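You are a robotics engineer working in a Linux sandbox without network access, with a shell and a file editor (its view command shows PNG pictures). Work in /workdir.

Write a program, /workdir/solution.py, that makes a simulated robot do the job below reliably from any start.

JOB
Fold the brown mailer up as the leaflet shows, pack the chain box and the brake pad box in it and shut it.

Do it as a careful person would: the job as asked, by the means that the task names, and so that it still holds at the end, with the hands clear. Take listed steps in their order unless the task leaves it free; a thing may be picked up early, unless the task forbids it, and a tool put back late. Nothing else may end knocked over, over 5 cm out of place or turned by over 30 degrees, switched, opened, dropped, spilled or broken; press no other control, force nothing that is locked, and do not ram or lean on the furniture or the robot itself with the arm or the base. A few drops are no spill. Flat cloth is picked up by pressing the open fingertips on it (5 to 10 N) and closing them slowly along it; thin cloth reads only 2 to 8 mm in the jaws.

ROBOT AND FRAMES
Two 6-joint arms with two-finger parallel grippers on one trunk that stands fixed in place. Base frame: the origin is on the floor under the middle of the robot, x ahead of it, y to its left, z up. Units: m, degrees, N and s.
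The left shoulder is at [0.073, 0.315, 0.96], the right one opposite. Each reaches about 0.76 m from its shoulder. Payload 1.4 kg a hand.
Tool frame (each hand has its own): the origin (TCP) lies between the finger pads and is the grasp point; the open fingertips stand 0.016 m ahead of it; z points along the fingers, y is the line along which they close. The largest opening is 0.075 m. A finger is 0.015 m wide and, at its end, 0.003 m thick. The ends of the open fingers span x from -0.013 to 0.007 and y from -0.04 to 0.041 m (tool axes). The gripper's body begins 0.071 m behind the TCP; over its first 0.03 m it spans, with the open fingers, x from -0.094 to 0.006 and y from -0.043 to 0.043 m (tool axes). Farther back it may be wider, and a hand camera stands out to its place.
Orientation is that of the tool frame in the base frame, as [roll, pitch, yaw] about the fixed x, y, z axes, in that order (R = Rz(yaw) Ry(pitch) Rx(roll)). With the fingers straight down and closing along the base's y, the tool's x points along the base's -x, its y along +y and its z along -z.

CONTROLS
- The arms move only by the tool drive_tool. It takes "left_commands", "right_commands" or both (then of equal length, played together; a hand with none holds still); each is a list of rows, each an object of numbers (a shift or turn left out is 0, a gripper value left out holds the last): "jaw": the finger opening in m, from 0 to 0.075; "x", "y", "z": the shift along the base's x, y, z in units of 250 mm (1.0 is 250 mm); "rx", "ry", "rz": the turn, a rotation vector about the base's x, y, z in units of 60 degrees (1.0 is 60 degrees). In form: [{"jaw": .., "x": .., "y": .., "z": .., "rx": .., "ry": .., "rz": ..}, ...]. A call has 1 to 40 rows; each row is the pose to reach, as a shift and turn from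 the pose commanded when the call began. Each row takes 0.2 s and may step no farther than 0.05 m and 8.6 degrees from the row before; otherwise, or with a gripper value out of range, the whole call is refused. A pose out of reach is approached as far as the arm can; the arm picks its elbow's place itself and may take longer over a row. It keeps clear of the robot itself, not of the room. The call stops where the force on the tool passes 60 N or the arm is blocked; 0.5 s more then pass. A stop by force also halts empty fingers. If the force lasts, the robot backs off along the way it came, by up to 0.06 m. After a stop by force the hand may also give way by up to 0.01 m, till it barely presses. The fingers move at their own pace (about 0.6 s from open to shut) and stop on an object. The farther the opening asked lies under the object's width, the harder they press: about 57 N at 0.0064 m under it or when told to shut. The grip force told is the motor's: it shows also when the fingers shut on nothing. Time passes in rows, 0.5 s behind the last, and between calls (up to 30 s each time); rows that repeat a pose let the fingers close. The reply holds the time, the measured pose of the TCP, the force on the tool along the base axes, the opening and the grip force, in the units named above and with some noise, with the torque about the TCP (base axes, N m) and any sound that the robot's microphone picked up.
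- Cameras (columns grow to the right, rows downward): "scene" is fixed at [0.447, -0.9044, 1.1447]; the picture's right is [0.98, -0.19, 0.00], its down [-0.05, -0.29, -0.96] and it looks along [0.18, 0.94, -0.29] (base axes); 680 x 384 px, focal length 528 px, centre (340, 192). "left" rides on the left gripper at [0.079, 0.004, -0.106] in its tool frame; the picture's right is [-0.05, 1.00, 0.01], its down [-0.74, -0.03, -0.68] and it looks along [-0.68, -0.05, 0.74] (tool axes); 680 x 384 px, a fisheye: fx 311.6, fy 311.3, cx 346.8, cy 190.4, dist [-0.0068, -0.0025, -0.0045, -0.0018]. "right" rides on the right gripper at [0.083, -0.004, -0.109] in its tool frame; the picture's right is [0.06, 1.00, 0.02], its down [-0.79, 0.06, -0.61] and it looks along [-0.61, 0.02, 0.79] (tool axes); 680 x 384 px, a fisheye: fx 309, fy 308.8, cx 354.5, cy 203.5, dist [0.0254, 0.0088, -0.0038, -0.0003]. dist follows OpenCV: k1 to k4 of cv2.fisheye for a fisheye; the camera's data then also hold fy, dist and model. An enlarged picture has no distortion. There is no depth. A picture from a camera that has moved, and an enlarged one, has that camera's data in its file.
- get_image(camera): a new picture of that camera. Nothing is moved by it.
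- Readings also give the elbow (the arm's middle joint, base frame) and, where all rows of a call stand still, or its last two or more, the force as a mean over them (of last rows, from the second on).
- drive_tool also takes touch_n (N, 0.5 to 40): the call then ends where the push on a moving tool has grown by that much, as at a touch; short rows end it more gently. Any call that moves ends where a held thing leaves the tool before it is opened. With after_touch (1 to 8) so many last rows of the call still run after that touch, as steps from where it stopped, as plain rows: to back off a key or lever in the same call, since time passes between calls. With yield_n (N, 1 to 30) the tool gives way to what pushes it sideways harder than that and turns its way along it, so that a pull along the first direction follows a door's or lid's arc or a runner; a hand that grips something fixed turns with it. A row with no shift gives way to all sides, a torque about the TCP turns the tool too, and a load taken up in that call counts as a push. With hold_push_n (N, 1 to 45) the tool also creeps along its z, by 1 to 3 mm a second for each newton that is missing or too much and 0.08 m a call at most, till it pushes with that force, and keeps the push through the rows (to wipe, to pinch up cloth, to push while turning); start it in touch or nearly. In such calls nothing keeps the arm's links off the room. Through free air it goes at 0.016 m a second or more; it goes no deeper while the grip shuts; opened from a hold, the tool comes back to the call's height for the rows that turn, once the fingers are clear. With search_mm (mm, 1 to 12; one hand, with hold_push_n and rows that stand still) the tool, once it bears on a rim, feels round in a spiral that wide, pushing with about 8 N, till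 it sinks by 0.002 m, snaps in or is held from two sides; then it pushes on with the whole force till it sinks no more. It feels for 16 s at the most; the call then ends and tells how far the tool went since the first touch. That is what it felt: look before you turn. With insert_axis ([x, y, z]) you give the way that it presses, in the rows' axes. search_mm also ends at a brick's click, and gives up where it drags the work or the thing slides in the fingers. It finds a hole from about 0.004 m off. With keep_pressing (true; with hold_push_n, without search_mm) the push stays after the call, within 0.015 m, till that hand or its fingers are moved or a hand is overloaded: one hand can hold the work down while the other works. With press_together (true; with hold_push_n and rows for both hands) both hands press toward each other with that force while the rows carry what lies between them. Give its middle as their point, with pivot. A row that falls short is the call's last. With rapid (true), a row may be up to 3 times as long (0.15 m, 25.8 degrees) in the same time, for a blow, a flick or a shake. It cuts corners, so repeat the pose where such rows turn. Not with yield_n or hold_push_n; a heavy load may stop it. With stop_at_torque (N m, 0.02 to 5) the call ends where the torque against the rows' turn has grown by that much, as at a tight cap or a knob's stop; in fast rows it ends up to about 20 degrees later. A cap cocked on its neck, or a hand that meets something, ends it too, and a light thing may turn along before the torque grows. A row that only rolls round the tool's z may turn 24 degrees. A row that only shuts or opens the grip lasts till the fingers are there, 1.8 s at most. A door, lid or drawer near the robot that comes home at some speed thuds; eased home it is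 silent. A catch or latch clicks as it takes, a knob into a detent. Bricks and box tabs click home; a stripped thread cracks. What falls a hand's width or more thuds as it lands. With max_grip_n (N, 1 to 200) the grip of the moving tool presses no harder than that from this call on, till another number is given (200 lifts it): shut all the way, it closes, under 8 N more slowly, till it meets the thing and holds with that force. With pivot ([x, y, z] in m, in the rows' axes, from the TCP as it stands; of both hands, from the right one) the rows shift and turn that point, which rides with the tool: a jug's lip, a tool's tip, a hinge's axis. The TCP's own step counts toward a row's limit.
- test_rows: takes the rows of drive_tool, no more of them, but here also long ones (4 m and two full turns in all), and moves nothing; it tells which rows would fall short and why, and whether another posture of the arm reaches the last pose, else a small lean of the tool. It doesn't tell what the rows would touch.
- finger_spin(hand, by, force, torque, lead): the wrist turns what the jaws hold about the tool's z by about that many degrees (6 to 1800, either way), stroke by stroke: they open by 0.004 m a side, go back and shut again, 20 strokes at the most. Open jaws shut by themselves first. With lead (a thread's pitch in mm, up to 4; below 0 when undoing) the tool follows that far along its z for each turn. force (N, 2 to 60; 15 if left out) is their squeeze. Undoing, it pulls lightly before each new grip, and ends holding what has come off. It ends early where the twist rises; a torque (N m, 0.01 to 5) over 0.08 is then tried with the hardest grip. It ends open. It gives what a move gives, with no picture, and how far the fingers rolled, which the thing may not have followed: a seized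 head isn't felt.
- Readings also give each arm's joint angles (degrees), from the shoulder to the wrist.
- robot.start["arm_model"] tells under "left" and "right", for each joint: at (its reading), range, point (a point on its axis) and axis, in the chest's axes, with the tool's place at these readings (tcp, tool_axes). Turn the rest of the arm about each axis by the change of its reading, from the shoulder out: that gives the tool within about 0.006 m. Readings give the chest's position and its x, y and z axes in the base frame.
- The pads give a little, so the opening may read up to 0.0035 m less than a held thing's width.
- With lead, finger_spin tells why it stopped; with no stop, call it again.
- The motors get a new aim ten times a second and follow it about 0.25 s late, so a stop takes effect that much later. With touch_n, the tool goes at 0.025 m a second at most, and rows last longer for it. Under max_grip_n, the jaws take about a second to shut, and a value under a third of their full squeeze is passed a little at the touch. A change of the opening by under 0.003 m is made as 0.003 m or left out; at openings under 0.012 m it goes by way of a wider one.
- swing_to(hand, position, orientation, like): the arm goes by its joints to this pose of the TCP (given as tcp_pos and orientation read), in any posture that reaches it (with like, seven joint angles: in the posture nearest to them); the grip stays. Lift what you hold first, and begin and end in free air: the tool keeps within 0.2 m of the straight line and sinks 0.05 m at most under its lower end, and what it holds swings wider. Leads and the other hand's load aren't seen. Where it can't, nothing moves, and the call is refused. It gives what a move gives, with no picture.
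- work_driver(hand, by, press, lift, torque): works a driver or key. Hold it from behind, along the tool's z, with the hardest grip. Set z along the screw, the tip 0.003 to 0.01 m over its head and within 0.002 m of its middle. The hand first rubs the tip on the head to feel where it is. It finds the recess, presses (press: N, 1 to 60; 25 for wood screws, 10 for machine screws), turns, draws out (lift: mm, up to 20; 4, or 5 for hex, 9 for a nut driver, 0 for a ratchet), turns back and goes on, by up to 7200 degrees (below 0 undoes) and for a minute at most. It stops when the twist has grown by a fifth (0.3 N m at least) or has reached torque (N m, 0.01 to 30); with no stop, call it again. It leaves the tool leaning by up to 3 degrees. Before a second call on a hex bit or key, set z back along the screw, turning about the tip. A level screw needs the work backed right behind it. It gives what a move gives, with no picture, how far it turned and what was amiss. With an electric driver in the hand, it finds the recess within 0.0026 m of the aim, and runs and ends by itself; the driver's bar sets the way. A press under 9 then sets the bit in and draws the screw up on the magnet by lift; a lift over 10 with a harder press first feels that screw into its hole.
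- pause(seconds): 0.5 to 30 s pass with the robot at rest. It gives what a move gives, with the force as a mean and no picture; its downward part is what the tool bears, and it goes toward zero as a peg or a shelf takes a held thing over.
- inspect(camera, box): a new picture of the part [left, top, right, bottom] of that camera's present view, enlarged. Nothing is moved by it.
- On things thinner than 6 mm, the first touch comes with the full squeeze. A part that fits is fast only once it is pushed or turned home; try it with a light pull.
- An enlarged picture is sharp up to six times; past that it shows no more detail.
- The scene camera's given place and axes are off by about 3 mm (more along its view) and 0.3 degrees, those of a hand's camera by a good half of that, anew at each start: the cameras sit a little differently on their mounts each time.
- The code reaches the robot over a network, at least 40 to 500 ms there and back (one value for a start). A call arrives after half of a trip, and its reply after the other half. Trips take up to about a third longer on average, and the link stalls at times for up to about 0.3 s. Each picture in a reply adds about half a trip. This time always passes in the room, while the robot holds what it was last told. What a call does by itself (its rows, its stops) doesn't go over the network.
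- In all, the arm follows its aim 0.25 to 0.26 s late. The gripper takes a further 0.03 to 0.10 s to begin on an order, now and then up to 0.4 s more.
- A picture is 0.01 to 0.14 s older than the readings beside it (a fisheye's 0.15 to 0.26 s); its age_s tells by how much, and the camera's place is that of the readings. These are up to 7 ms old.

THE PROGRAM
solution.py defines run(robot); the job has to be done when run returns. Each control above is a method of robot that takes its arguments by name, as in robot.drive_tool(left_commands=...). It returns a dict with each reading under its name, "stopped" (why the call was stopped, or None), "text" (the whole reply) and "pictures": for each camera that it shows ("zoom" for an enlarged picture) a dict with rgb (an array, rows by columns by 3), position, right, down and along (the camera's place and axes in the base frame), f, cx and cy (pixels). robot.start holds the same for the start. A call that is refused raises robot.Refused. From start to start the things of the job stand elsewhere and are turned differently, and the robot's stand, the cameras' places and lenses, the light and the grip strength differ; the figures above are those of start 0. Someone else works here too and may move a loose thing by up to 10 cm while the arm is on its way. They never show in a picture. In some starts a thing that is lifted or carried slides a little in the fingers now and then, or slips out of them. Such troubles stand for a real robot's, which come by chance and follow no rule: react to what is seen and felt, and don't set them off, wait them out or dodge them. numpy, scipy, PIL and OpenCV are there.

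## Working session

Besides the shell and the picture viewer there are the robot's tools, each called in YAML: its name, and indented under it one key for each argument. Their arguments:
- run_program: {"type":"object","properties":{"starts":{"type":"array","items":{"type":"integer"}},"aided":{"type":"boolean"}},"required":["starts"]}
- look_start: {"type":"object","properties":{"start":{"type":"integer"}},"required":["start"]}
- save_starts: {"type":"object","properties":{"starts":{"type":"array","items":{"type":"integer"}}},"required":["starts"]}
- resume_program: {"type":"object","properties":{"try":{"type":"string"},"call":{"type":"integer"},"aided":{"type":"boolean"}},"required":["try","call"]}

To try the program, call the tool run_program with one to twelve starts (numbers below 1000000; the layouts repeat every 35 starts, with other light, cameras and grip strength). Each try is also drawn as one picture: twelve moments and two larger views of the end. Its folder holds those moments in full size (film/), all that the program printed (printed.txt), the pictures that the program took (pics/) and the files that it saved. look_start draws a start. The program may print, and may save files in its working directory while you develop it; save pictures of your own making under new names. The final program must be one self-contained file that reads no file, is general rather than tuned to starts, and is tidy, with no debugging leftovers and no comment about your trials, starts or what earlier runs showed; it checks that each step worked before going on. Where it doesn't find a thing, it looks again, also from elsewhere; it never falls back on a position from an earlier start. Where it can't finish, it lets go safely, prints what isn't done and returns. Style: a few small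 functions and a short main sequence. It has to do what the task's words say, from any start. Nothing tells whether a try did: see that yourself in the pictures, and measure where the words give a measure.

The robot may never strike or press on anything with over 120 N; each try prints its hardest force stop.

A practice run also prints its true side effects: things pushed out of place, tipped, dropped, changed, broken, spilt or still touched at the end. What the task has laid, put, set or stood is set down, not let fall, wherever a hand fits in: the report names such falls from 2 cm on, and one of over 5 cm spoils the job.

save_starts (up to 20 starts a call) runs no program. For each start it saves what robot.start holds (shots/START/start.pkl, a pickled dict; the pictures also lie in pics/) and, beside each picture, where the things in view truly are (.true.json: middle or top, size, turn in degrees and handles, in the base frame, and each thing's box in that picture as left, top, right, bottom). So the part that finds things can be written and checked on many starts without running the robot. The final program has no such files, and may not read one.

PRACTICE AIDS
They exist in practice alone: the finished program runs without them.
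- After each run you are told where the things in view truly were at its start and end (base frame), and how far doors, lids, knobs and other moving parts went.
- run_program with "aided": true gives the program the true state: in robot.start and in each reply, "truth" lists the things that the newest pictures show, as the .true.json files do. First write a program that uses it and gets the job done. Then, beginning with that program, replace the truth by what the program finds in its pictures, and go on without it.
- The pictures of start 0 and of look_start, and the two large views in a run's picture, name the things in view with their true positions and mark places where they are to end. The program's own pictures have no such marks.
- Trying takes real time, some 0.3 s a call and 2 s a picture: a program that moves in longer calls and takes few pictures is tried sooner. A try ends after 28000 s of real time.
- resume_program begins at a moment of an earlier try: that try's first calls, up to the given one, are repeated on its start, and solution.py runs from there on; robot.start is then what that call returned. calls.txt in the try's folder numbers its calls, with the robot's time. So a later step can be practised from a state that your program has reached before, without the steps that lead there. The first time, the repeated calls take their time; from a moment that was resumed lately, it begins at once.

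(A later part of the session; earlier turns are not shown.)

```bash
cd /workdir && cat src/h_boxes.py src/i_walls.py
```

```text
# ---------------------------------------------------------------- making room, packing

def mat_front(mailer, y):
    corners = mailer.mat[np.argsort(mailer.mat[:, 0])[:2]]
    return np.polyval(np.polyfit(corners[:, 1], corners[:, 0], 1), y)


def find_box(rig, mailer, name):
    """Look for a box on one side of the mailer, then on the other."""
    for side in rig.arms:
        withdraw(rig, mailer, side)
    for side in (LEFT, RIGHT) if name == CHAIN else (RIGHT, LEFT):
        for x, y in ((410, 310), (410, 430), (360, 210), (470, 210)):
            place = spot_box(look_at(rig, side, np.array([x, -side * y, 0]), 380, -5, -100 * side), name)
            if place is not None:
                return place
        rig.park(side)
    raise Trouble('the %s is not to be seen' % name)


def box_grasp(arm, place):
    home = bearing(arm.points[0][:2] - place[:2]) + 15 * arm.side
    camera = home + wrap(place[2] - home, 180)
    return hand_at((*place[:2], 4), camera, 25, camera)


def holds_box(arm, name):
    if abs(arm.opening - BOX_SIZE[name][1]) > 12:
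        raise Trouble('the %s is not in the hand' % name)


def take_box(rig, name, place):
    """Close in on a box, looking again on the way, and pick it up; returns the side of the hand that has it."""
    side = LEFT if place[1] > 0 else RIGHT
    arm = rig.arms[side]
    rig.park(-side)
    for distance in (260, 185):
        place = spot_box(look_at(rig, side, np.r_[place[:2], 18], distance, 6, bearing(box_grasp(arm, place)[:3, 0])), name)
        if place is None:
            raise Trouble('the %s is no longer there' % name)
    arm.pickup = box_grasp(arm, place)
    rig.trace({side: [shift(z=up) @ arm.pickup for up in (26, 4, 0)]}, 20)
    if arm.tip[2] > arm.pickup[2, 3] + 6:
        raise Trouble('a finger came down on the %s' % name)
    rig.grip(side, 0, 7)
    rig.wait(1)
    rig.rise(side, height=22)
    holds_box(arm, name)
    return side


def clear_box(rig, mailer, name):
    """Stand a box well to the side, unless it lies there."""
    place = find_box(rig, mailer, name)
    if abs(place[1]) < 275 + BOX_SIZE[name][0] / 2:
        side = take_box(rig, name, place)
        y = -side * (300 + BOX_SIZE[name][0] / 2)
        spot = hand_at((max(340, mat_front(mailer, y) + 80), y, 4), -90 * side, 25, -90 * side)
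        rig.reach({side: spot}, 0, 35)
        rig.grip(side, 75)
        rig.rise(side, height=120)
        place = find_box(rig, mailer, name)
    return abs(place[1]) >= 275 + BOX_SIZE[name][0] / 2


def square_blank(rig, mailer):
    """Slide the blank square before the robot, with a fingertip in each of two opposite nooks of its outline."""
    def at(side, part, gap=4):
        nook = carry(lying(*mailer.place + part * move), side * np.array([139.4 + gap, np.copysign(55.3 + gap, move[2]), 0]))
        way = (rig.arms[side].points[0] - nook)[:2]
        return hand_at(nook, -100 * side, np.interp(norm(way), (330, 400, 540), (-4, 13, 48)), bearing(way))

    rig.park(LEFT)
    view = look_at(rig, RIGHT, carry(mailer.frame, (0, 50, 0)), 350, 5)
    fits = [fit_mailer(Mailer(place, mailer.mat), [view], {}) for place in (mailer.place, search_blank(view))]
    mailer.place = max(fits, key=lambda fit: fit[1])[0].place
    move = np.r_[max(415, mat_front(mailer, 0) + 15) - mailer.place[0], -mailer.place[1], wrap(-90 - mailer.place[2])]
    rig.park(RIGHT)
    if (abs(move) < (10, 15, 4.5)).all():
        return True
    rig.reach({side: at(side, 0, 10) for side in rig.arms}, 0, 60)
    for part in (*np.linspace(0, 1, 3 + int(norm(move * (1, 1, 3)) / 8)), 1, 1):
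        for arm in rig.arms.values():
            lag = (arm.goal - arm.hand)[:3, 3] * (1, 1, 0)
            arm.push = 0.3 * lag + (0.2 * norm(lag) - 2) * Z  # a fingertip that sticks on the mat digs itself in
        rig.trace({side: [at(side, part)] for side in rig.arms}, 6)
    rig.rise(LEFT, RIGHT, height=120)
    mailer.place = mailer.place + move
    return False


def pack_box(rig, mailer, name, floor):
    """Set a box down in the tray, at the given height, and see that it lies there."""
    side = take_box(rig, name, find_box(rig, mailer, name))
    arm = rig.arms[side]
    observe(rig, mailer, -side)
    rig.park(-side)
    rig.rise(side, height=110)
    approach(rig, mailer, side, tongs(mailer, side, (0, 10, floor + 12), 22, 16), 0, 100)
    rig.grip(side, max(arm.opening, 50) + 12)
    rig.trace({side: [arm.goal @ shift(z=-50)]})
    withdraw(rig, mailer, side)
    place = spot_box(look_at(rig, side, carry(mailer.frame, (0, 0, floor)), 380, -6, -135 * side), name, floor)
    return place is not None and norm((place - mailer.place)[:2]) < 40


# ---------------------------------------------------------------- the front and back walls

def behind_wall(mailer, wall, angle, x, radius, under):
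    return mailer.spot(wall, (x, (54 + radius) * PANELS[wall][2][1], -under), {FLOOR: 0, wall: angle})


def lift_wing(rig, mailer, side):
    """Push a finger's pad against a wing's edge and bend it up, so that a finger fits under it."""
    def edge(angle, gap=0):
        return finger(mailer, side, mailer.spot(WING[RIGHT], (135.4 + gap, 175, -0.5), {WING[RIGHT]: angle}), 8, 30, 40)

    inward = -side * mailer.frame[:3, 0]
    hold_down(rig, mailer, -side, (45, 170))
    approach(rig, mailer, side, edge(0, 5), 40)
    rig.press({side: -4 * Z})
    rig.arms[side].push = 11 * inward - 3 * Z
    rig.trace({side: [edge(0)]}, 1)
    rig.arms[side].push = 11 * inward
    rig.trace({side: [edge(15), edge(28)]}, 4)
    rig.arms[side].push = 7 * inward
    rig.trace({side: [edge(42)]}, 4)
    rig.ease(side, [edge(30), edge(25, 15)], 4)
    observe(rig, mailer, side, {WING[side]: 22}, (70, 80, 0))
    return mailer.angles[WING[side]] > 10


def bend_back(rig, mailer, side):
    """Slide one finger in under a wing and bend the back wall part way up by the lid."""
    hold_down(rig, mailer, -side, (10, 10))
    approach(rig, mailer, side, finger(mailer, side, (146, 172, 4), 64, 25, 72), 72, 40)
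    rig.trace({side: [finger(mailer, side, (92, 166, 5), 64, 25, 72)]})
    arc = [finger(mailer, side, behind_wall(mailer, BACK, angle, x, 108, under), lean, slant, 72)
           for angle, x, under, lean, slant in ((4, 80, 0, 66, 25), (8, 66, 5, 68, 25), (16, 60, 7, 72, 20),
                                                (30, 60, 9, 76, 15), (45, 60, 10, 76, 15), (60, 60, 10, 76, 15),
                                                (22, 60, 9, 72, 20), (22, 175, 9, 72, 20))]
    rig.labour(side, arc[:6], 8)
    rig.ease(side, arc[4:2:-1] + arc[6:])
    observe(rig, mailer, side, {BACK: 23, WING[side]: 15}, (50, 60, 30))
    return mailer.angles[BACK] > 15


def tip_up(rig, mailer, side):
    """Press the bent-up lid down on the mat: the blank rocks over, and the front wall stands clear of the mat."""
    arc = [finger(mailer, side, behind_wall(mailer, BACK, angle, 122, 112, -3), 0, 34, 72) for angle in (45, 35, 20, 10, 0)]
    withdraw(rig, mailer, -side)
    approach(rig, mailer, side, arc[0], 72)
    rig.trace({side: arc}, 6)
    rig.wait(2)
    rig.trace({side: arc[::-1]})
    observe(rig, mailer, side, {FLOOR: mailer.angles[BACK]})
    if mailer.angles[FLOOR] < 10:
        raise Trouble('the blank did not rock over')


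def raise_front(rig, mailer, side):
    """Crease the front wall far past upright and hold it there, as the card springs back."""
    if mailer.angles[FRONT] < 20:
        tip_up(rig, mailer, side)
    arc = [mailer.hand(side, behind_wall(mailer, FRONT, angle, 45, np.interp(angle, (10, 70), (42, 47)), np.interp(angle, (10, 30, 90), (5, 12, 3))),
                       0, 42, np.interp(angle, (50, 130), (-65, -25)))
           for angle in (10, 25, 40, 55, 70, 85, 100, 115, 130, 143, 148, 148)]
    approach(rig, mailer, side, shift(*20 * Z - 18 * mailer.frame[:3, 1]) @ arc[0], 0, 130)
    rig.trace({side: arc[:1]})
    press_on(rig, mailer, -side, tongs(mailer, -side, (-10, 38, CARD + 0.5), 35), 26)
    mailer.angles[FLOOR] = 0
    rig.labour(side, arc, 10)
    rig.wait(20)
    rig.ease(side, arc[:3:-1])
    observe(rig, mailer, side, {FRONT: 85}, (50, 0, 30))
    return mailer.angles[FRONT] > 80


def raise_back(rig, mailer, side):
    """Crease the back wall likewise; half way, the holding hand makes room for the lid."""
    def at(angle, x=None):
        radius, under = np.interp(angle, (115, 143), (105, 70)), np.interp(angle, (45, 90, 140), (14, 10, 5))
        point = behind_wall(mailer, BACK, angle, x or np.interp(angle, (85, 130), (60, 30)), radius, under)
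        lean, slant = np.interp(angle, (18, 40, 85, 130), (66, 72, 72, 55)), np.interp(angle, (20, 70), (25, 12))
        return finger(mailer, side, point, lean, slant)

    arc = [at(angle) for angle in (18, 28, 40, 55, 70, 85, 100, 115, 130, 143, 148, 148)]
    if mailer.angles[BACK] < 35:
        withdraw(rig, mailer, side)
        press_on(rig, mailer, -side, mailer.hand(-side, (50, -12, CARD), 0, 20, -40), 0)
        observe(rig, mailer, side)
        approach(rig, mailer, side, at(18, 165), 0)
        rig.labour(side, arc[:6], 8)
        rig.ease(side, arc[4:0:-1] + [at(28, 175)])
        observe(rig, mailer, side, {BACK: 42})
    hold_down(rig, mailer, -side, (195, 0))
    approach(rig, mailer, side, at(28, 175), 0)
    rig.labour(side, arc[1:], 10)
    rig.wait(20)
    rig.ease(side, arc[:2:-1] + [at(55, 175)])
    observe(rig, mailer, side, {BACK: 85})
    return mailer.angles[BACK] > 82.5
```

```bash
cd /workdir && cat src/j_sides.py src/k_lid.py src/l_main.py src/f_survey.py
```

```text
# ---------------------------------------------------------------- the ears and the side walls

def fold_ear(rig, mailer, side, ear):
    def at(angle, out=0):
        flat_point = 129, way * np.interp(angle, (10, 60, 145), (66, 73, 64)), np.interp(angle, (0, 70), (-6, -4))
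        point = mailer.spot(ear[RIGHT], flat_point, {ear[RIGHT]: angle, wall: np.interp(angle, (0, 30), (84, 88))})
        if wall == BACK:
            return mailer.hand(side, point + out * X, -90, 53, np.interp(angle, (-15, 35, 145), (-10, -45, -60)))
        return mailer.hand(side, point + out * X, 0, 44, np.interp(angle, (0, 100), (-45, 0)))

    wall, way = (BACK, 1) if ear is BACK_EAR else (FRONT, -1)
    hold_down(rig, mailer, -side)
    approach(rig, mailer, side, at(-28, 35), 0)
    rig.labour(side, [at(angle) for angle in (-28, -10, 10, 35, 60, 85, 110, 130, 146)], 5)
    rig.wait(12)
    rig.ease(side, [at(125), at(105), at(85), at(50), at(35, 45)])
    observe(rig, mailer, side, {ear[side]: 82}, (50, 30 - 40 * way, 30))
    return mailer.angles[ear[side]] > 55


def square_walls(rig, mailer, side):
    """Push the front wall upright again, and the back wall by its lid, pinching the wing flat with that."""
    def wing(x, angle):
        return tongs(mailer, side, behind_wall(mailer, BACK, angle, x, 125, -1.5), 68)

    hold_down(rig, mailer, -side)
    if mailer.angles[FRONT] != 90:
        push = [mailer.hand(side, (75, y, 45), 0, 44, -45) for y in (-85, -57, -85)]
        approach(rig, mailer, side, push[0], 0)
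        rig.trace({side: push[1:2]}, 4)
        rig.trace({side: push[2:]}, 4)
    approach(rig, mailer, side, wing(62, 86), 75)
    rig.grip(side, 0)
    rig.trace({side: [wing(62, 90)]}, 3)
    rig.grip(side, 60)
    rig.trace({side: [wing(165, 88)]}, 20)
    return True


def lift_strip(rig, mailer, side):
    """Push a finger's pad against a side strip's end and bend the inner wall up."""
    def at(x, z, lean):
        return finger(mailer, side, (x, 0, z), lean, 14, 40)

    hold_down(rig, mailer, -side)
    approach(rig, mailer, side, at(228, -0.5, 10), 40)
    rig.trace({side: [at(223.4, -0.5, 10)]}, 1.5)
    push_against(rig, mailer, side, -9, 3)
    rig.trace({side: [at(222, 15, 10), at(217, 30, 12)]}, 2)
    rig.arms[side].push = -5 * side * mailer.frame[:3, 0]
    rig.trace({side: [at(208, 40, 25), at(187, 48, 38), at(176, 54, 38)]}, 3)
    rig.ease(side, [at(245, 25, 38)])
    push_against(rig, mailer, side, 0)
    observe(rig, mailer, side, {INNER[side]: 35}, (130, 0, 0))
    return mailer.angles[INNER[side]] > 18


def roll_in(rig, mailer, side):
    """Raise the outer wall from under the strip's end; one finger then holds it while the other rolls the rest in."""
    def under(outer, bent, x, lean, jaw):
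        point = mailer.spot(INNER[RIGHT], (x, -10, -4), {OUTER[RIGHT]: outer, RIM[RIGHT]: 12, INNER[RIGHT]: bent})
        return jaw, finger(mailer, side, point, lean, 25, -jaw)

    def astride(z, lean, jaw):
        return jaw, finger(mailer, side, (96, -10, z), lean, 25, jaw)

    approach(rig, mailer, side, finger(mailer, side, (240, -10, 8), 50, 22), 0)
    rig.trace({side: [finger(mailer, side, (198, -10, 8), 50, 22)]})
    for jaw, target in (under(10, 30, 185, 52, 0), under(30, 33, 180, 55, 0), under(55, 38, 178, 58, 14),
                        under(75, 40, 178, 60, 24), astride(52, 60, 35), astride(52, 45, 35), astride(52, 30, 35),
                        astride(52, 15, 35), astride(51, 0, 35), astride(44, 0, 29), astride(36, 0, 23), astride(28, 0, 16)):
        rig.arms[side].jaw = jaw
        rig.labour(side, [target], 8)
    rig.arms[side].push = 0 * Z
    rig.grip(side, 0, 20)


def seat_tabs(rig, mailer, side):
    """Wipe down the inner wall, pressing it outward, for its tabs to click into the floor's slots."""
    def at(x, z):
        return finger(mailer, side, (x, -12, z), -8, 25, -30)

    rig.arms[side].jaw = 30
    rig.trace({side: [at(84, 26)]}, 3, max_grip_n=200)
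    rig.trace({side: [at(80, 50)]}, 5)
    push_against(rig, mailer, side, 10)
    rig.trace({side: [at(84, 38), at(84, 15)]}, 3)
    push_against(rig, mailer, side, 0)
    rig.trace({side: [at(78, 15)]})


def lock_side(rig, mailer, side):
    hold_down(rig, mailer, -side)
    rig.clicks = 0
    roll_in(rig, mailer, side)
    if mailer.angles[INNER[-side]] != 90:
        rig.press({-side: 0 * Z})
        rig.trace({-side: [rig.arms[-side].goal @ shift(z=-90)]}, 20)
        press_on(rig, mailer, -side, tongs(mailer, -side, (122, -5, CARD), 42), 60, 15)
    for _ in range(3):
        if rig.clicks < 2:
            seat_tabs(rig, mailer, side)
    withdraw(rig, mailer, side)
    if rig.clicks >= 2:
        mailer.angles.update(dict.fromkeys((FRONT, BACK, *(part[side] for part in (FRONT_EAR, BACK_EAR, OUTER, RIM, INNER))), 90))
        observe(rig, mailer, side)
    return rig.clicks >= 2


# ---------------------------------------------------------------- shutting the lid

def fold_wing(rig, mailer, side):
    """Swing a wing round with one fingertip; the other finger comes to back the lid."""
    def at(angle):
        tip = mailer.spot(WING[RIGHT], (122, 178, -2), {BACK: 89, LID: 0, WING[RIGHT]: angle})
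        rig.arms[side].jaw = jaw = 58 - tip[1] if angle > 90 else 43
        return tongs(mailer, side, tip + jaw / 2 * Y, 62)

    hold_down(rig, mailer, -side)
    approach(rig, mailer, side, at(-15), 43)
    for angle in (15, 40, 65, 90, 110, 125, 140, 152, 162):
        rig.labour(side, [at(angle)], 6)
    rig.wait(12)
    for jaw in (35, 55, 75):
        rig.arms[side].jaw = jaw
        rig.ease(side, [tongs(mailer, side, (50, 60 - jaw / 2, 125), 62)], 4)
    withdraw(rig, mailer, side)
    withdraw(rig, mailer, -side)
    observe(rig, mailer, side, {WING[side]: 93}, (60, 30, 110))
    return mailer.angles[WING[side]] > 80


def fold_flap(rig, mailer, side):
    """Pinch the tuck flap and turn it about its crease."""
    def at(lid, flap, y=231):
        return tongs(mailer, side, mailer.spot(FLAP, (20, y, 1.5), {BACK: 89, LID: lid, FLAP: flap}), 45, lid + flap)

    approach(rig, mailer, side, at(0, 0), 50)
    rig.grip(side, 0, 25)
    rig.press({side: -8 * Z})
    rig.trace({side: [at(0, 30), at(-6, 60), at(-15, 91)]}, 3)
    rig.wait(20)
    rig.trace({side: [at(-8, 75), at(-2, 52)]}, 3)
    rig.press({side: 0 * Z})
    rig.grip(side, 20)
    rig.trace({side: [at(0, 50, 295)]})
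    observe(rig, mailer, side, {LID: -1, FLAP: 51}, (60, 30, 130))
    return mailer.angles[FLAP] > 42


def tuck_flap(rig, mailer, side):
    """With one finger on the flap and one on the lid, bend the flap on and bring it in behind the front wall."""
    arc = [tongs(mailer, side, mailer.spot(FLAP, (25, 264, -3), {LID: lid, FLAP: flap}) + 25 * Y, 45)
           for lid, flap in ((0, 25), (0, 48), (6, 55), (8, 65), (8, 77), (8, 90), (8, 102))]
    approach(rig, mailer, side, arc[0], 50, 130)
    rig.labour(side, arc[1:], 6)
    for lid in (18, 30, 40, 50, 58, 66):
        angles = {LID: lid, FLAP: 108}
        front, back = mailer.spot(FLAP, (25, 260, -1), angles), mailer.spot(LID, (25, 186, -1), angles)
        rig.arms[side].jaw = norm(back - front)
        rig.labour(side, [tongs(mailer, side, (front + back) / 2, 45, bearing((back - front)[1:]))], 4)
    mailer.angles.update({LID: 64, FLAP: 108})


def shut_lid(rig, mailer, side):
    """One hand tucks the flap in; the other takes the lid over and presses it home."""
    tuck_flap(rig, mailer, side)
    arc = [tongs(mailer, -side, mailer.spot(LID, (55, 200, -3), {LID: angle}), 50) for angle in (45, 60, 68, 75, 82, 90)]
    approach(rig, mailer, -side, arc[0], 0, 110)
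    rig.labour(-side, arc[1:4], 6)
    rig.arms[side].jaw += 10
    rig.ease(side, [rig.arms[side].goal @ shift(0, -5 * side, -40)], 4)
    withdraw(rig, mailer, side)
    rig.labour(-side, arc[4:])
    rig.press({-side: -8 * Z})
    rig.wait(10)
    withdraw(rig, mailer, -side)
    rig.wait(5)
    observe(rig, mailer, side, {LID: 91, FLAP: 88})
    return mailer.angles[LID] > 85


# ---------------------------------------------------------------- the job

STEPS = [
    ('moving the chain box aside', clear_box, CHAIN),
    ('moving the brake pad box aside', clear_box, PADS),
    ('laying the blank square', square_blank),
    ('lifting a wing', lift_wing, RIGHT),
    ('bending the back wall', bend_back, RIGHT),
    ('raising the front wall', raise_front, RIGHT),
    ('raising the back wall', raise_back, RIGHT),
    *(('folding the ' + ear[side], fold_ear, side, ear) for side in (RIGHT, LEFT) for ear in (BACK_EAR, FRONT_EAR)),
    *((doing + INNER[side], step, side) for side in (LEFT, RIGHT)
      for doing, step in (('squaring the walls for the ', square_walls), ('lifting the ', lift_strip), ('locking the ', lock_side))),
    ('packing the chain box', pack_box, CHAIN, CARD),
    ('packing the brake pad box', pack_box, PADS, CARD + BOX_SIZE[CHAIN][2]),
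    *(('folding the ' + WING[side], fold_wing, side) for side in (LEFT, RIGHT)),
    ('folding the tuck flap', fold_flap, RIGHT),
    ('shutting the lid', shut_lid, RIGHT),
]


def let_go(rig, mailer):
    """Set a held box back where it lay, open the fingers and take both hands clear."""
    for side, arm in rig.arms.items():
        if arm.opening > arm.jaw + 35:
            rig.reach({side: arm.pickup}, 0, max(25, arm.goal[2, 3]))
        rig.press({side: 0 * Z})
        rig.grip(side, arm.opening + 20)
        rig.rise(side)
        withdraw(rig, mailer, side)


def attempt(rig, mailer, what, step, *arguments):
    """Repeat a step until it is seen to have worked."""
    for _ in range(4):
        try:
            if step(rig, mailer, *arguments):
                return
            reason = 'it did not come out right'
        except (Trouble, rig.robot.Refused) as trouble:
            reason = trouble
            let_go(rig, mailer)
    raise Trouble('%s failed: %s' % (what, reason))
def viewpoint(arm, attitude, target, distance):
    """The hand's pose, turned as given, from which its camera sees the target beyond the fingertips."""
    return shift(*(target - carry(attitude @ arm.mount, (0, -min(0.22 * distance, 0.55 * (distance - 150)), distance)))) @ attitude


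def look_at(rig, side, target, distance, lean, camera=None):
    """A view of a point from the given bearing or else from the shoulder's, with at least so much lean."""
    arm = rig.arms[side]
    camera = bearing(arm.points[0] - target) if camera is None else camera
    arm.jaw = 75
    rig.glide({side: arm.handiest(viewpoint(arm, hand_at(target, camera, lean + more, camera), target, distance)
                                  for more in range(0, 40, 3))})
    return rig.look(side)


def survey_poses(arm, mailer, count=9):
    """Poses from which the blank is in view, as different from each other as the arm allows."""
    random, found = np.random.default_rng(0), []
    middle = carry(mailer.frame, (0, 50, 0))
    home = bearing(arm.points[0] - middle)
    for _ in range(400):
        roll, lean, tilt, distance = random.uniform((-100, -10, -45, 260), (100, 55, 45, 400))
        attitude = pose(rot(heading(home), tilt)) @ hand_at((0, 0, 0), home + roll, lean, home)
        target = viewpoint(arm, attitude, middle, distance)
        parts = carry(target, [(0, 0, 0), (100, 0, -130), (-45, 0, -190)])
        if parts[:, 2].min() > 110 and parts[:, 0].min() > 230 and parts[:, 0].max() < mailer.place[0] + 180:
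            joints, margin = arm.solve(target)
            if margin > 6 and joints[2] > 75 and (arm.side * parts[:, 1]).max() < 190:
                found.append((joints * (3, 2, 1, 1.5, 1.5, 0.7), target))
    chosen = found[:1]
    while 0 < len(chosen) < count:
        chosen.append(max(found, key=lambda new: min(norm(new[0] - old[0]) for old in chosen)))
    return [target for joints, target in sorted(chosen, key=lambda entry: entry[0][5])]


def spot_blank(rig, side):
    """Look for the flat blank from one place after another."""
    arm = rig.arms[side]
    for y, turn in ((80, 0), (200, 40), (-20, 0), (120, 80)):
        rig.glide({side: hand_at((400, -y * side, 260), 180 + turn * side, 20, 180 + turn * side)})
        view = rig.look(side)
        place = search_blank(view)
        sight = sight_blank(view, inv(lying(*place)) @ view.camera, 4)
        if sight:
            arm.mat_tint = view.mat_tint
            return place, (view, *sight)
    raise Trouble('the flat mailer is not to be seen')


def survey(rig):
    """Find the flat blank and, with it as the pattern, each arm's errors."""
    sights = []
    for side, arm in rig.arms.items():
        rig.park(-side)
        guess, sight = spot_blank(rig, side)
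        place = calibrate(rig.arms, place if sights else guess, sights + [sight])
        sights.append(sight)
        for number, target in enumerate(survey_poses(arm, Mailer(place))):
            rig.glide({side: target})
            view = rig.look(side)
            sight = sight_blank(view, inv(lying(*place)) @ view.camera, 6 if number < 3 else 2)
            if sight:
                sights.append((view, *sight))
                place = calibrate(rig.arms, place, sights)
        align_camera(arm, [view for view, *_ in sights if view.arm is arm])
    place = calibrate(rig.arms, place, sights)
    return Mailer(place, find_mat([view for view, *_ in sights])), sights
```

```bash
cd /workdir && cat src/e_vision.py
```

```text
# ---------------------------------------------------------------- pictures

def sample(image, pixels):
    flat = pixels.reshape(-1, pixels.shape[-2], 2).astype(np.float32)
    return cv2.remap(image, flat, None, cv2.INTER_LINEAR).reshape(pixels.shape[:-1] + image.shape[2:])


def blurred(image, sigma):
    return cv2.GaussianBlur(image.astype(np.float32), (0, 0), sigma)


FINGER = np.array([(8, 34, 3), (8, 44, 3), (-8, 34, 3), (-50, 34, -50), (12, 50, -28), (14, 62, -55)])


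class View:
    """A picture of a hand's camera, with the places that show the mat and that may show card."""

    def __init__(self, picture, arm):
        self.picture, self.arm, self.joints, self.reading = picture, arm, arm.joints, arm.reading
        self.camera = self.placed(arm.errors)
        self.rgb = blurred(picture['rgb'], 0.6)
        red, green, blue = cv2.split(blurred(picture['rgb'], 1.5) + 10)
        self.blueness = np.log(blue / green)
        plain = (green > 60) & (self.blueness < 0.05)
        self.mat_tint = arm.mat_tint or np.percentile(np.log(red / green)[plain], 4)
        self.redness = np.log(red / green) - self.mat_tint
        self.mat = blurred(plain & (self.redness < 0.16), 1)
        self.card = blurred((red > 80) & (self.redness > 0.23), 1)

    def placed(self, errors):
        return self.arm.correction(self.joints, errors) @ self.reading @ pose(rot(errors[10:13])) @ self.arm.mount

    def pixels(self, points, camera=None):
        camera, picture = self.camera if camera is None else camera, self.picture
        rays = (points - camera[:3, 3]) @ camera[:3, :3]
        across = np.hypot(rays[..., 0], rays[..., 1]) + 1e-9
        angle = np.arctan2(across, rays[..., 2])
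        radius = np.where(angle < 1.15, angle * np.polyval([*picture['dist'][::-1], 1], angle ** 2), 9)
        focal, centre = (picture['f'], picture['fy']), (picture['cx'] - 0.5, picture['cy'] - 0.5)
        return rays[..., :2] * (radius / across)[..., None] * focal + centre

    @cached_property
    def edges(self):
        """For three blurs, the strength and the doubled direction of the edges, those of the own fingers left out."""
        shades = np.log(blurred(self.picture['rgb'], 1) + 15)
        down, right = np.gradient(shades, axis=(0, 1))
        edges = np.dstack([(down ** 2 - right ** 2).sum(2), -2 * (down * right).sum(2)])
        edges /= blurred((down ** 2 + right ** 2).sum(2), 3)[..., None] + 0.002
        for side in (LEFT, RIGHT):
            cv2.fillConvexPoly(edges, cv2.convexHull(np.int32(self.pixels(FINGER * (1, side, 1), self.arm.mount))), 0)
        return {blur: blurred(edges, blur) for blur in (1, 2, 4)}

    def across(self, points, normals, camera=None):
        """The pixels of points on level edges and the edges' outward normals in the picture."""
        pixels = self.pixels(points, camera)
        along = self.pixels(points + np.cross(Z, normals), camera) - pixels
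        return pixels, along[:, ::-1] * (-1, 1) / (norm(along, axis=1)[:, None] + 1e-9)


def level_grid(cell, height):
    return np.stack(np.meshgrid(np.arange(0, 1000, cell), np.arange(-700, 700, cell), height, indexing='ij'), -1)[:, :, 0]


def patches(mask, grid):
    """The outlines of a mask's patches, as places on the grid."""
    contours = cv2.findContours(np.uint8(mask), cv2.RETR_EXTERNAL, cv2.CHAIN_APPROX_NONE)[0]
    return [np.float32(grid[contour[:, 0, 1], contour[:, 0, 0], :2]) for contour in contours if len(contour) > 50]


CELL = 4
GRID = level_grid(CELL, 0)
BLANK_EDGE, BLANK_NORMALS = (np.vstack(part) for part in zip(*EDGES.values()))


def search_blank(view):
    """Roughly where the flat blank lies, by its outline against the mat."""
    pixels = view.pixels(GRID)
    mat, card = sample(view.mat, pixels), sample(view.card, pixels)
    best = (-np.inf, None)
    for yaw in range(0, 360, 5):
        shape = np.zeros((161, 161), np.float32)
        for *_, outline in PANELS.values():
            cv2.fillConvexPoly(shape, np.int32(80.5 + (outline @ rot(Z, yaw)[:2, :2].T)[:, ::-1] / CELL), 1)
        ring = cv2.dilate(shape, np.ones((17, 17))) - shape
        score = cv2.matchTemplate(card - 2 * mat, shape, cv2.TM_CCORR) + 3 * cv2.matchTemplate(mat, ring, cv2.TM_CCORR)
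        _, top, _, (column, row) = cv2.minMaxLoc(score)
        best = max(best, (top, (*GRID[row + 80, column + 80, :2], wrap(yaw))))
    return np.array(best[1], float)


def peak(profiles):
    """The height and the fractional index of each row's highest value."""
    index = np.clip(profiles.argmax(1), 1, profiles.shape[1] - 2)
    before, top, after = (profiles[np.arange(len(index)), index + k] for k in (-1, 0, 1))
    return top, index + np.clip((before - after) / (2 * (before - 2 * top + after) - 1e-6), -1, 1)


def sight_blank(view, camera, doubt):
    """The camera's pose in the flat blank's frame and its weight, from a guess off by up to doubt degrees."""
    edge, normals = BLANK_EDGE + CARD * Z, BLANK_NORMALS

    def contrast(trial):
        inner, outer = (view.pixels(edge[::3] + gap * normals[::3], trial) for gap in (-7, 7))
        return sample(view.card, inner) @ sample(view.mat, outer)

    turns = np.arange(-doubt, doubt + 0.1)
    camera = max((camera @ pose(rot((a, b, c))) for a in turns for b in turns for c in turns[::2]), key=contrast)
    near_mat, red = cv2.dilate(view.mat, np.ones((5, 5))), view.rgb[..., 0].copy()
    for reach in (16, 12, 8, 5, 3, 2, 2):
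        pixels, out = view.across(edge, normals, camera)
        line = pixels[:, None] + np.arange(-reach - 1, reach + 1.1, 0.5)[:, None] * out[:, None]
        likely = sample(view.card, line - 3 * out[:, None]) * sample(near_mat, line + 3 * out[:, None]) > 0.3
        shades = sample(red, line)
        drop, index = peak((shades[:, :-2] - shades[:, 2:]) * likely[:, 1:-1])
        seen = (drop > 10) & (pixels > 3).all(1) & (pixels < np.subtract(red.shape[::-1], 4)).all(1)
        found = pixels + (index / 2 - reach - 0.4)[:, None] * out
        for _ in range(3):
            miss, slope = jacobian(lambda move: ((view.pixels(edge[seen], camera @ twist(move)) - found[seen])
                                                 * out[seen]).sum(1), np.zeros(6))
            weighted = slope.T / (1 + (5 * miss / reach) ** 2)
            weight = weighted @ slope + 0.02 * np.eye(6)
            camera = camera @ twist(-np.linalg.solve(weight, weighted @ miss))
    if (abs(miss) < 1).sum() < max(100, 0.8 * seen.sum()):
        return None
    return camera, np.linalg.cholesky(inv(0.5 * inv(weight) + np.diag([0.1] * 3 + [0.004] * 3))).T


def align_camera(arm, views):
    """Correct the camera's place on the hand by where it shows the open fingertips."""
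    tips, found = np.array([(4.2, -39.2, -1), (4.2, 39.2, -1)]), []
    mean, steps = np.mean([view.rgb[..., 1] for view in views], 0), np.arange(-10, 10, 0.125)
    for guess in views[0].pixels(tips, arm.mount):
        patch = guess + np.stack(np.meshgrid(steps, steps + 3), -1)
        shades = sample(mean, patch)
        found.append(patch[2 * shades < np.median(shades[:40]) + np.percentile(shades, 2)][:400].mean(0))
    miss, slope = jacobian(lambda move: (views[0].pixels(tips, arm.mount @ shift(*move)) - found).ravel(), np.zeros(3))
    move = -np.linalg.lstsq(slope, miss, rcond=None)[0]
    if norm(move) < 9:
        arm.mount = arm.mount @ shift(*move)


def calibrate(arms, place, sights):
    """Fit both arms' errors and the blank's place to the cameras' poses as seen against the blank."""
    size = len(USUAL_ERRORS)
    usual, spread = np.r_[place, USUAL_ERRORS, USUAL_ERRORS], np.r_[[100] * 3, ERROR_SPREAD, ERROR_SPREAD]
    values = np.r_[place, arms[LEFT].errors, arms[RIGHT].errors]
    for _ in range(2):
        normal, pull = np.diag(spread ** -2.0), (usual - values) / spread ** 2
        for view, camera, weight in sights:
            own = np.r_[:3, 3 + size * (view.arm.side == RIGHT) + np.arange(size)]
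            miss, slope = jacobian(lambda v: weight @ untwist(inv(lying(*v[:3]) @ camera) @ view.placed(v[3:])),
                                   values[own])
            normal[np.ix_(own, own)] += slope.T @ slope
            pull[own] -= slope.T @ miss
        values = values + np.linalg.solve(normal, pull)
    place, arms[LEFT].errors, arms[RIGHT].errors = np.split(values, [3, 3 + size])
    return place


def find_mat(views):
    """The mat's corners."""
    votes = sum(sample(view.mat - 0.7 * (view.rgb.max(2) > 60), view.pixels(GRID)) for view in views)
    outline = max(patches(blurred(votes > 0.1, 3) > 0.5, GRID), key=cv2.contourArea)
    return cv2.boxPoints(cv2.minAreaRect(outline)).astype(float)


CHAIN, PADS = 'chain box', 'brake pad box'
BOX_SIZE = {CHAIN: (125, 52, 19), PADS: (73, 48, 17)}


def spot_box(view, name, floor=0):
    """Where a box lies (x, y, yaw): a patch of its size that keeps its shape over a wide range of tints."""
    grid = level_grid(2, floor + BOX_SIZE[name][2])
    pixels = view.pixels(grid)
    tint = sample((view.blueness + 0.3 if name == CHAIN else view.redness - 0.3) * (view.rgb.max(2) > 40), pixels)
    tint[norm(grid[..., :2] - view.camera[:2, 3], axis=-1) > 380] = 0
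    found = []
    for level in np.arange(0.05, tint.max(), 0.02):
        for outline in patches(tint > level, grid):
            centre, size, yaw = cv2.minAreaRect(outline)
            excess = np.subtract(sorted(size, reverse=True), BOX_SIZE[name][:2])
            if abs(excess).max() < 13 and cv2.contourArea(outline) > 0.8 * np.prod(size):
                found.append(np.r_[centre, yaw + 90 * (size[1] > size[0])])
    alike = max(([other for other in found if norm((other - one)[:2]) < 8] for one in found), key=len, default=[])
    return alike[len(alike) // 2] if len(alike) >= 3 else None


def seam(outline):
    """Pairs of points along an outline, in the middle of the card, and a third one inside it."""
    return np.array([[(*(start + part * run + step), CARD / 2) for step in (0, run / norm(run), -3 * normal)]
                     for start, run, normal in zip(*sides_of(outline)) for part in np.arange(2, norm(run), 5) / norm(run)])


SEAMS = {name: seam(outline) for name, (*_, outline) in PANELS.items()}


def in_sight(mailer, eye, points):
    """Which points, in the mailer's frame, are not hidden by any of its panels."""
    clear = np.ones(len(points), bool)
    for name, fold in list(mailer.folds().items())[1:]:
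        near, far = carry(inv(mailer.frame @ fold), eye), carry(inv(fold), points)
        crossing = far + (near - far) * (far[:, 2] / (far[:, 2] - near[2]))[:, None]
        clear &= (far[:, 2] * np.sign(near[2]) > -CARD) | (outside(PANELS[name][3], crossing) > 0)
    return clear


def agreement(view, guess, points, blur):
    """For trial sets of seam points near those of a guess: the length that edges bear out, and the length in view."""
    seams = guess.seams()
    here, ahead, inside = view.pixels(carry(guess.frame, seams)).transpose(1, 0, 2)
    turn = 2 * np.arctan2(*(ahead - here).T[::-1])
    seen = in_sight(guess, view.camera[:3, 3], seams[:, 0])
    pixels = view.pixels(points[:, seen])
    along = (sample(view.edges[blur], pixels) * np.c_[np.cos(turn), np.sin(turn)][seen]).sum(-1)
    cells = np.zeros((len(points), 120 * 70), np.float32)  # so that no edge counts twice
    np.put_along_axis(cells, np.int32(pixels / 6).clip(0, (119, 69)) @ (1, 120), along, 1)
    return np.array([cells.sum(1) - sample(view.mat, pixels + (inside - here)[seen]).sum(1) / 2, (cells != 0).sum(1)])


def fit_mailer(mailer, views, doubts, astray=(8, 8, 4)):
    """Fit the place and the doubtful creases to the pictures, by ever narrower random trials.

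    Returns the fitted mailer and the share of its seams that the pictures bear out.
    """
    def trial(values):
        return Mailer(values[:3], mailer.mat, {**mailer.angles, **dict(zip(doubts, values[3:]))})

    random = np.random.default_rng(0)
    values = usual = np.r_[mailer.place, [mailer.angles[name] for name in doubts]]
    spread = np.r_[astray, list(doubts.values())]
    scatter = np.diag(spread ** 2.0)
    for blur in (4, 4, 4, 4, 2, 2, 2, 2, 1, 1, 1, 1):
        points, slope = jacobian(lambda v: carry(lying(*v[:3]), trial(v).seams()[:, 0]).ravel(), values)
        moves = random.multivariate_normal(0 * values, scatter, 300)
        points = np.float32(points + moves @ slope.T).reshape(len(moves), -1, 3)
        scores, lengths = sum(agreement(view, trial(values), points, blur) for view in views)
        scores = scores - (((values + moves - usual) / spread) ** 2).sum(1)
        best = moves[np.argsort(scores)[-30:]]
        values, scatter = values + best.mean(0), 0.15 * scatter + 0.85 * best.T @ best / len(best)
    return trial(values), scores.mean() / (1 + lengths.mean())
```

```bash
cd /workdir && cat dev/harness.py dev/lg dev/tr dev/ed.py dev/build.py; cat solution.py; ls runs | tail -12
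```

```text
import sys,pickle,time,glob,os,copy
sys.path.insert(0,'/workdir/dev');import build;build.load(globals())
np.set_printoptions(precision=1,suppress=True,linewidth=220)
SHORT=lambda n:''.join(w[0] for w in n.replace('brown mailer ','').split())
class H: old={}
def autotrace(name,r):
    if not getattr(H,'m',None) or not hasattr(H,'G'): return
    fr=sys._getframe(2);st=[]
    while fr:
        n=fr.f_code.co_name
        if n not in('call','play','g','<lambda>','<module>','_run_code','_run_module_as_main','run'): st.append(n)
        fr=fr.f_back
    old=H.old;ch=[]
    new={SHORT(n):t['now'] for n,t in H.truth.items() if 'now' in t}
    if 'brown mailer' in H.truth:
        p=true_place();new['tilt']=H.truth['brown mailer'].get('tilt',0)
        if abs(p-old.get('M',0)).max()>1.6: old['M']=p;ch.append(f'M{p.round().astype(int)}')
    for k,v in new.items():
        if abs(v-old.get(k,0))>1.5: old[k]=v;ch.append(f'{k}={v:.0f}')
    F=inv(H.m.frame);hs=[]
    if 'left_joint angles' in r:
        for a in H.rig.arms.values():
            a.read(r);P=(F@a.hand)[:3,3]
            if norm(np.r_[P,a.opening]-old.get(a.name,0))>1:
                old[a.name]=np.r_[P,a.opening];hs.append(f"{a.name[0].upper()}{P.round().astype(int)} e{(F@(a.hand-a.goal))[:3,3].round().astype(int)} p{(F[:3,:3]@a.load).round().astype(int)} w{a.opening:.0f}")
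    with open('trace.txt','a') as f: f.write(re.sub(r' +',' ',f"#{H.n} {'/'.join(st[::-1][-3:])} {' '.join(hs)} | {' '.join(ch)}\n").replace('[ ','[').replace(' p[0 0 0]',''))
def autock(r):
    if not getattr(H,'m',None) or not hasattr(H,'G') or 'left_joint angles' not in r: return
    for a in H.rig.arms.values(): a.read(r)
    key=np.r_[H.t,H.rig.arms[LEFT].joints,H.rig.arms[RIGHT].joints]
    d={k:v for k,v in H.rig.__dict__.items() if k!='robot'}
    with open('ck.pkl','ab') as f: pickle.dump((key,d,H.m,{k:getattr(H,k,None) for k in('n','G','scene','z0','extra','old','step')}),f)
def stream(f):
    with open(f,'rb') as g:
        while g.peek(1): yield pickle.load(g)
class Proxy:
    def __init__(s,robot): s._r=robot; s.start=robot.start; s.Refused=robot.Refused; H.n=0; H.last=robot.start; H.truth={}; H.shots=0;s.note(robot.start)
    def note(s,r):
        if 'time_s' in r: H.t=r['time_s']
        H.truth={t['name'].replace('lid wing','wing'):t for t in r.get('truth',[])}
    def __getattr__(s,name):
        f=getattr(s._r,name)
        def g(**kw):
            r=f(**kw); H.n+=1; H.last=r; s.note(r); autotrace(name,r); autock(r)
            if name in('drive_tool','pause','swing_to'):
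                extra=[l for l in r['text'].split('\n') if not l.startswith(('left_','right_','chest','time_s','left joints','right joints','stops so far')) and l.strip()]
                if extra: open('trace.txt','a').write(f'#{H.n} x >> '+' | '.join(extra)[:160]+'\n');note(f'  >>#{H.n} '+' | '.join(extra)[:200].replace('leant on something, up to','leant').replace('out of reach, approached as far as the arm can','OOR'))
            return r
        return g
_look=Rig.look
def look(self,side):
    v=_look(self,side);v.n=H.n
    m=getattr(H,'m',None)
    pickle.dump(dict(pic=v.picture,arm=v.arm,truth=H.truth,old=dict(H.old),G=getattr(H,'G',None),m=m,ask=getattr(H,'ask',None),step=getattr(H,'step',-1),by=sys._getframe(1).f_code.co_name),open(f'v{H.n:04d}.pkl','wb'))
    return v
Rig.look=look
def tpose(t): return lying(*1000*np.array(t['centre'][:2]),t['yaw'])
def flat(T): return np.r_[T[:2,3],bearing(T[:,0])]
def true_place(name='brown mailer'):
    return flat(H.G@tpose(H.truth[name]))
def sync(m=None,angles=True):
    m=m or H.m
    if 'brown mailer' in H.truth: m.place=true_place()
    for n,t in H.truth.items():
        k=n.replace('brown mailer ','')
        if angles and k in m.angles and 'now' in t: m.angles[k]=t['now']
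def state():
    out=''
    if 'brown mailer' in H.truth: out=f"M{flat(inv(H.m.frame)@lying(*true_place()))}"+(f" tilt{H.truth['brown mailer']['tilt']}" if H.truth['brown mailer'].get('tilt') else '')
    return out+' '+' '.join(f"{SHORT(n)}={t['now']:.0f}" for n,t in sorted(H.truth.items()) if abs(t.get('now',0))>.5)
def log(msg,*sides):
    F=inv(H.m.frame);o=[]
    for s in sides:
        a=H.rig.arms[s];o.append(f"{a.name[0]}{(F@a.hand)[:3,3]} e{(F@(a.hand-a.goal))[:3,3]} F{(F[:3,:3]@a.force).round().astype(int)} w{a.opening:.1f}")
    print(f'#{H.n} {msg}',*o,state())
def mark(name): print(f'CK {name} call {H.n} t={H.t}')
def begin(robot):
    p=Proxy(robot)
    if robot.start['time_s']>1:
        rig=Rig.__new__(Rig);rig.robot=p;H.rig=rig
        key=np.r_[H.t,np.array(robot.start['left_joint angles'])[JOINTS],np.array(robot.start['right_joint angles'])[JOINTS]]
        C=[pickle.load(open(f,'rb')) for f in glob.glob('/workdir/ck/*.pkl') if abs(float(os.path.basename(f).split('_')[0])-H.t)<20]
        for f in sorted(glob.glob('/workdir/runs/*/ck.pkl'))[::-1]:
            if any(norm(c[0]-key)<.2 for c in C): break
            C+=[c for c in stream(f) if abs(c[0][0]-H.t)<5]
        k,d,H.m,h=min(C[::-1],key=lambda c:norm(c[0]-key));print('resume mismatch',norm(k-key).round(2))
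        rig.__dict__.update(d)
        for a,b in h.items(): setattr(H,a,b)
        N=[int(l.split()[0]) for f in sorted(glob.glob('/workdir/runs/*/calls.txt')) for l in open(f) if l.split()[1:2]==[f'{H.t:.1f}'] and abs(int(l.split()[0])-H.n)<4]
        if N: H.n=N[-1]
        for a in rig.arms.values():
            if not hasattr(a,'push'): a.push=a.load=np.zeros(3)
        return rig,H.m
    rig=H.rig=Rig(p);H.scene={k:v for k,v in robot.start['pictures']['scene'].items() if k!='rgb'};H.m=None
    m,sights=survey(rig);H.m=m;H.sights=sights;H.G=np.eye(4);H.z0=740
    if 'brown mailer' in H.truth: H.G=m.frame@inv(tpose(H.truth['brown mailer']));H.z0=1000*H.truth['brown mailer']['foot_top_z'][0]
    E=np.array([(m.frame@c@inv(v.arm.mount)-v.placed(v.arm.errors)@inv(v.arm.mount))[:3,3] for v,c,w in sights])
    note('survey',len(sights),m.place,'res',E.std(0).round(2).tolist(),'G',flat(H.G),'cpu',round(time.process_time()))
    return rig,m
def save(im,msg=''):
    im=np.ascontiguousarray(im[...,::-1]).astype('uint8'); cv2.putText(im,f'{H.shots} {msg}',(5,20),0,.6,(0,255,255),2); cv2.imwrite(f's{H.shots:03d}.png',im); H.shots+=1
def shot(msg='',P=(0,20,50),half=150):
    sc=H.scene;d=(carry(inv(H.G)@H.m.frame,P)+H.z0*Z)/1000-sc['position'];z=d@sc['along'];u=sc['cx']+sc['f']*(d@sc['right'])/z;v=sc['cy']+sc['f']*(d@sc['down'])/z;w=sc['f']*half/1000/z
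    save(H.rig.robot.inspect(camera='scene',box=[u-w,v-w,u+w,v+w])['pictures']['zoom']['rgb'],msg)
def peek(side,msg=''): save(H.rig.look(side).picture['rgb'],msg)
import re
def row_to(side,T):
    arm=H.rig.arms[side];q,mg=arm.solve(T,arm.aim);tcp=arm.chain(q)[0]@inv(TIPS);b=arm.order@inv(TIPS)
    return dict(zip(('x','y','z','rx','ry','rz','jaw'),map(float,(*(tcp-b)[:3,3]/250,*untwist(tcp@inv(b))[3:]/60,min(arm.jaw,75)/1000))))
def probe(side,T):
    t=H.rig.robot.test_rows(**{H.rig.arms[side].name+'_commands':[row_to(side,T)]})['text']
    k=re.search(r'short by ([\d.]+) m',t)
    return (1000*float(k.group(1)) if k else 0),t
def zoom(side,P,half=40,msg=''):
    v=_look(H.rig,side);W=carry(H.m.frame,P);u=v.pixels(W);w=310*half/norm(W-v.camera[:3,3])
    save(H.rig.robot.inspect(camera=v.arm.name,box=[u[0]-w*1.7,u[1]-w,u[0]+w*1.7,u[1]+w])['pictures']['zoom']['rgb'],msg)
def ang(*names): return [next((t['now'] for n,t in H.truth.items() if SHORT(n)==k and 'now' in t),np.nan) for k in names]
def tab(msg,s='r'):
    a=ang(s+'ow',s+'wt',s+'iw');p=H.m.spot(INNER[1],(226.3,0,1.5),dict(zip((OUTER[1],RIM[1],INNER[1]),np.nan_to_num(a))))
    print(H.n,msg,a,ang('fw','bw'),f'tab {p[0]:.2f} {p[2]:.2f}')

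def note(*a):
    with open('log.txt','a') as f: print(*a,file=f)
def true_angle(n): return H.truth.get('brown mailer '+n,{}).get('now',H.old.get(SHORT(n),0)) if n!=FLOOR else H.old.get('tilt',0)
_observe=observe
def observe(rig,m,side,expected={},*a,**k):
    H.ask=(H.n,expected);n0=H.n;err=''
    try: _observe(rig,m,side,expected,*a,**k)
    except Trouble as e:
        if not H.cheat: note('  observe failed');raise
        err='FAILED';m.angles.update(expected)
    if 'brown mailer' in H.truth:
        loose=[n for n,v in m.angles.items() if v%90 or n in expected]
        note(f'  #{H.n} see{(m.place-true_place()).round(1)}',*[f'{SHORT(n)}={m.angles[n]:.0f}/{true_angle(n):.0f}' for n in loose],err)
        if H.cheat:
            if not true_angle(FLOOR): m.place=true_place()
            for n in loose: m.angles[n]=true_angle(n)+1e-3
def go(robot,until=99,cheat=False,tries=2,first=None):
    rig,m=begin(robot);H.cheat=cheat
    for i in range(first if first is not None else getattr(H,'step',None) or 0,min(until,len(STEPS))):
        what,step,*args=STEPS[i];H.step=i;autock(H.last);note(f'S{i} @{H.n} {what}');H.tries=0
        def logged(*a):
            H.tries+=1
            if H.tries>max(tries,4*(i<3)): raise StopIteration
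            try: ok=step(*a)
            except (Trouble,rig.robot.Refused) as e: note(f'  trouble @{H.n}',str(e)[:150]);shot(f'S{i}');raise
            if not ok and step is not square_blank: note(f'  not done @{H.n}',m.place,state());shot(f'S{i}')
            return ok
        try: attempt(rig,m,what,logged,*args)
        except (Trouble,StopIteration) as e: print(f'FAILED S{i} {what} @{H.n}',e);return
    H.step=i+1;autock(H.last);print(f'reached S{i+1} @{H.n}')
#!/usr/bin/env python
import sys,glob,re
n=sys.argv[1] if len(sys.argv)>1 and sys.argv[1]!='-' else sorted(glob.glob('/workdir/runs/*'))[-1].split('/')[-1][:3]
first=int(sys.argv[2]) if len(sys.argv)>2 else 0
for d in sorted(glob.glob(f'/workdir/runs/{n}*')):
    o=['\n==',d.split('/')[-1]];last={};on=True;prev=''
    for l in open(d+'/log.txt'):
        l=re.sub(r' +',' ',l.strip()).replace('[ ','[').replace(' ]',']')
        if l.startswith('survey'): continue
        if l[0]=='S': on=int(l.split()[0][1:])>=first;l=''.join(l.split()[:2])
        k=re.match(r'(#\d+) see\[(.*)\](.*)',l)
        if k:
            e=[float(x) for x in k[2].split()];a=[]
            for w in k[3].split():
                if '=' not in w: a.append(w);continue
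                nm,v=w.split('=');s,t=map(float,v.split('/'))
                if abs(s-t)>(2.5 if nm in('fw','bw') else 7) or abs(t-last.get(nm,-99))>3: a.append(w);last[nm]=t
            if max(map(abs,e))>3: a.append(str([round(x) for x in e]).replace(' ',''))
            l=' '.join([k[1]]+a) if a else ''
        if l.startswith('>>'):
            key=re.sub(r'[\d.]+','',l)[:30]
            l=l[:110] if key!=prev or 'heard' in l else l.split()[0];prev=key
        if l and on: o.append(l[:170])
    print(*o,end='')
print()
#!/bin/bash
# tr [first last] : trace lines of the newest run that changed something
d=$(ls -d /workdir/runs/* | tail -1); [ -n "$3" ] && d=/workdir/runs/$3
cut -d' ' -f1,3- $d/trace.txt | grep -v '^#[0-9]* | $' | awk -v a=${1:-0} -v b=${2:-99999} '{n=substr($1,2)+0; if(n>=a&&n<=b)print}'
import glob
def sub(old,new,n=1):
    hit=[f for f in sorted(glob.glob('/workdir/src/*.py')) if old in open(f).read()]
    c=sum(open(f).read().count(old) for f in hit)
    assert c==n or (n==0 and c),(c,old[:70])
    for f in hit: s=open(f).read();open(f,'w').write(s.replace(old,new))
def put(name,new):
    """replace a top-level function"""
    import re
    for f in sorted(glob.glob('/workdir/src/*.py')):
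        s=open(f).read();k=re.search(r'^def '+name+r'\(.*?(?=^\S|\Z)',s,re.S|re.M)
        if k: open(f,'w').write(s[:k.start()]+(new.strip('\n')+'\n\n\n' if new else '')+s[k.end():]);return
    raise KeyError(name)
import glob
def source(): return ''.join(open(f).read() for f in sorted(glob.glob('/workdir/src/*.py')))
def load(g):
    for f in sorted(glob.glob('/workdir/src/*.py')): exec(compile(open(f).read(),f,'exec'),g)
import sys;sys.path.insert(0,'/workdir/dev')
from harness import *
def run(robot): go(robot,cheat=False,tries=3)
069_start0
069_start10
069_start31
069_start7
070_start0
070_start10
070_start31
070_start7
071_start0
071_start10
071_start31
071_start7
```

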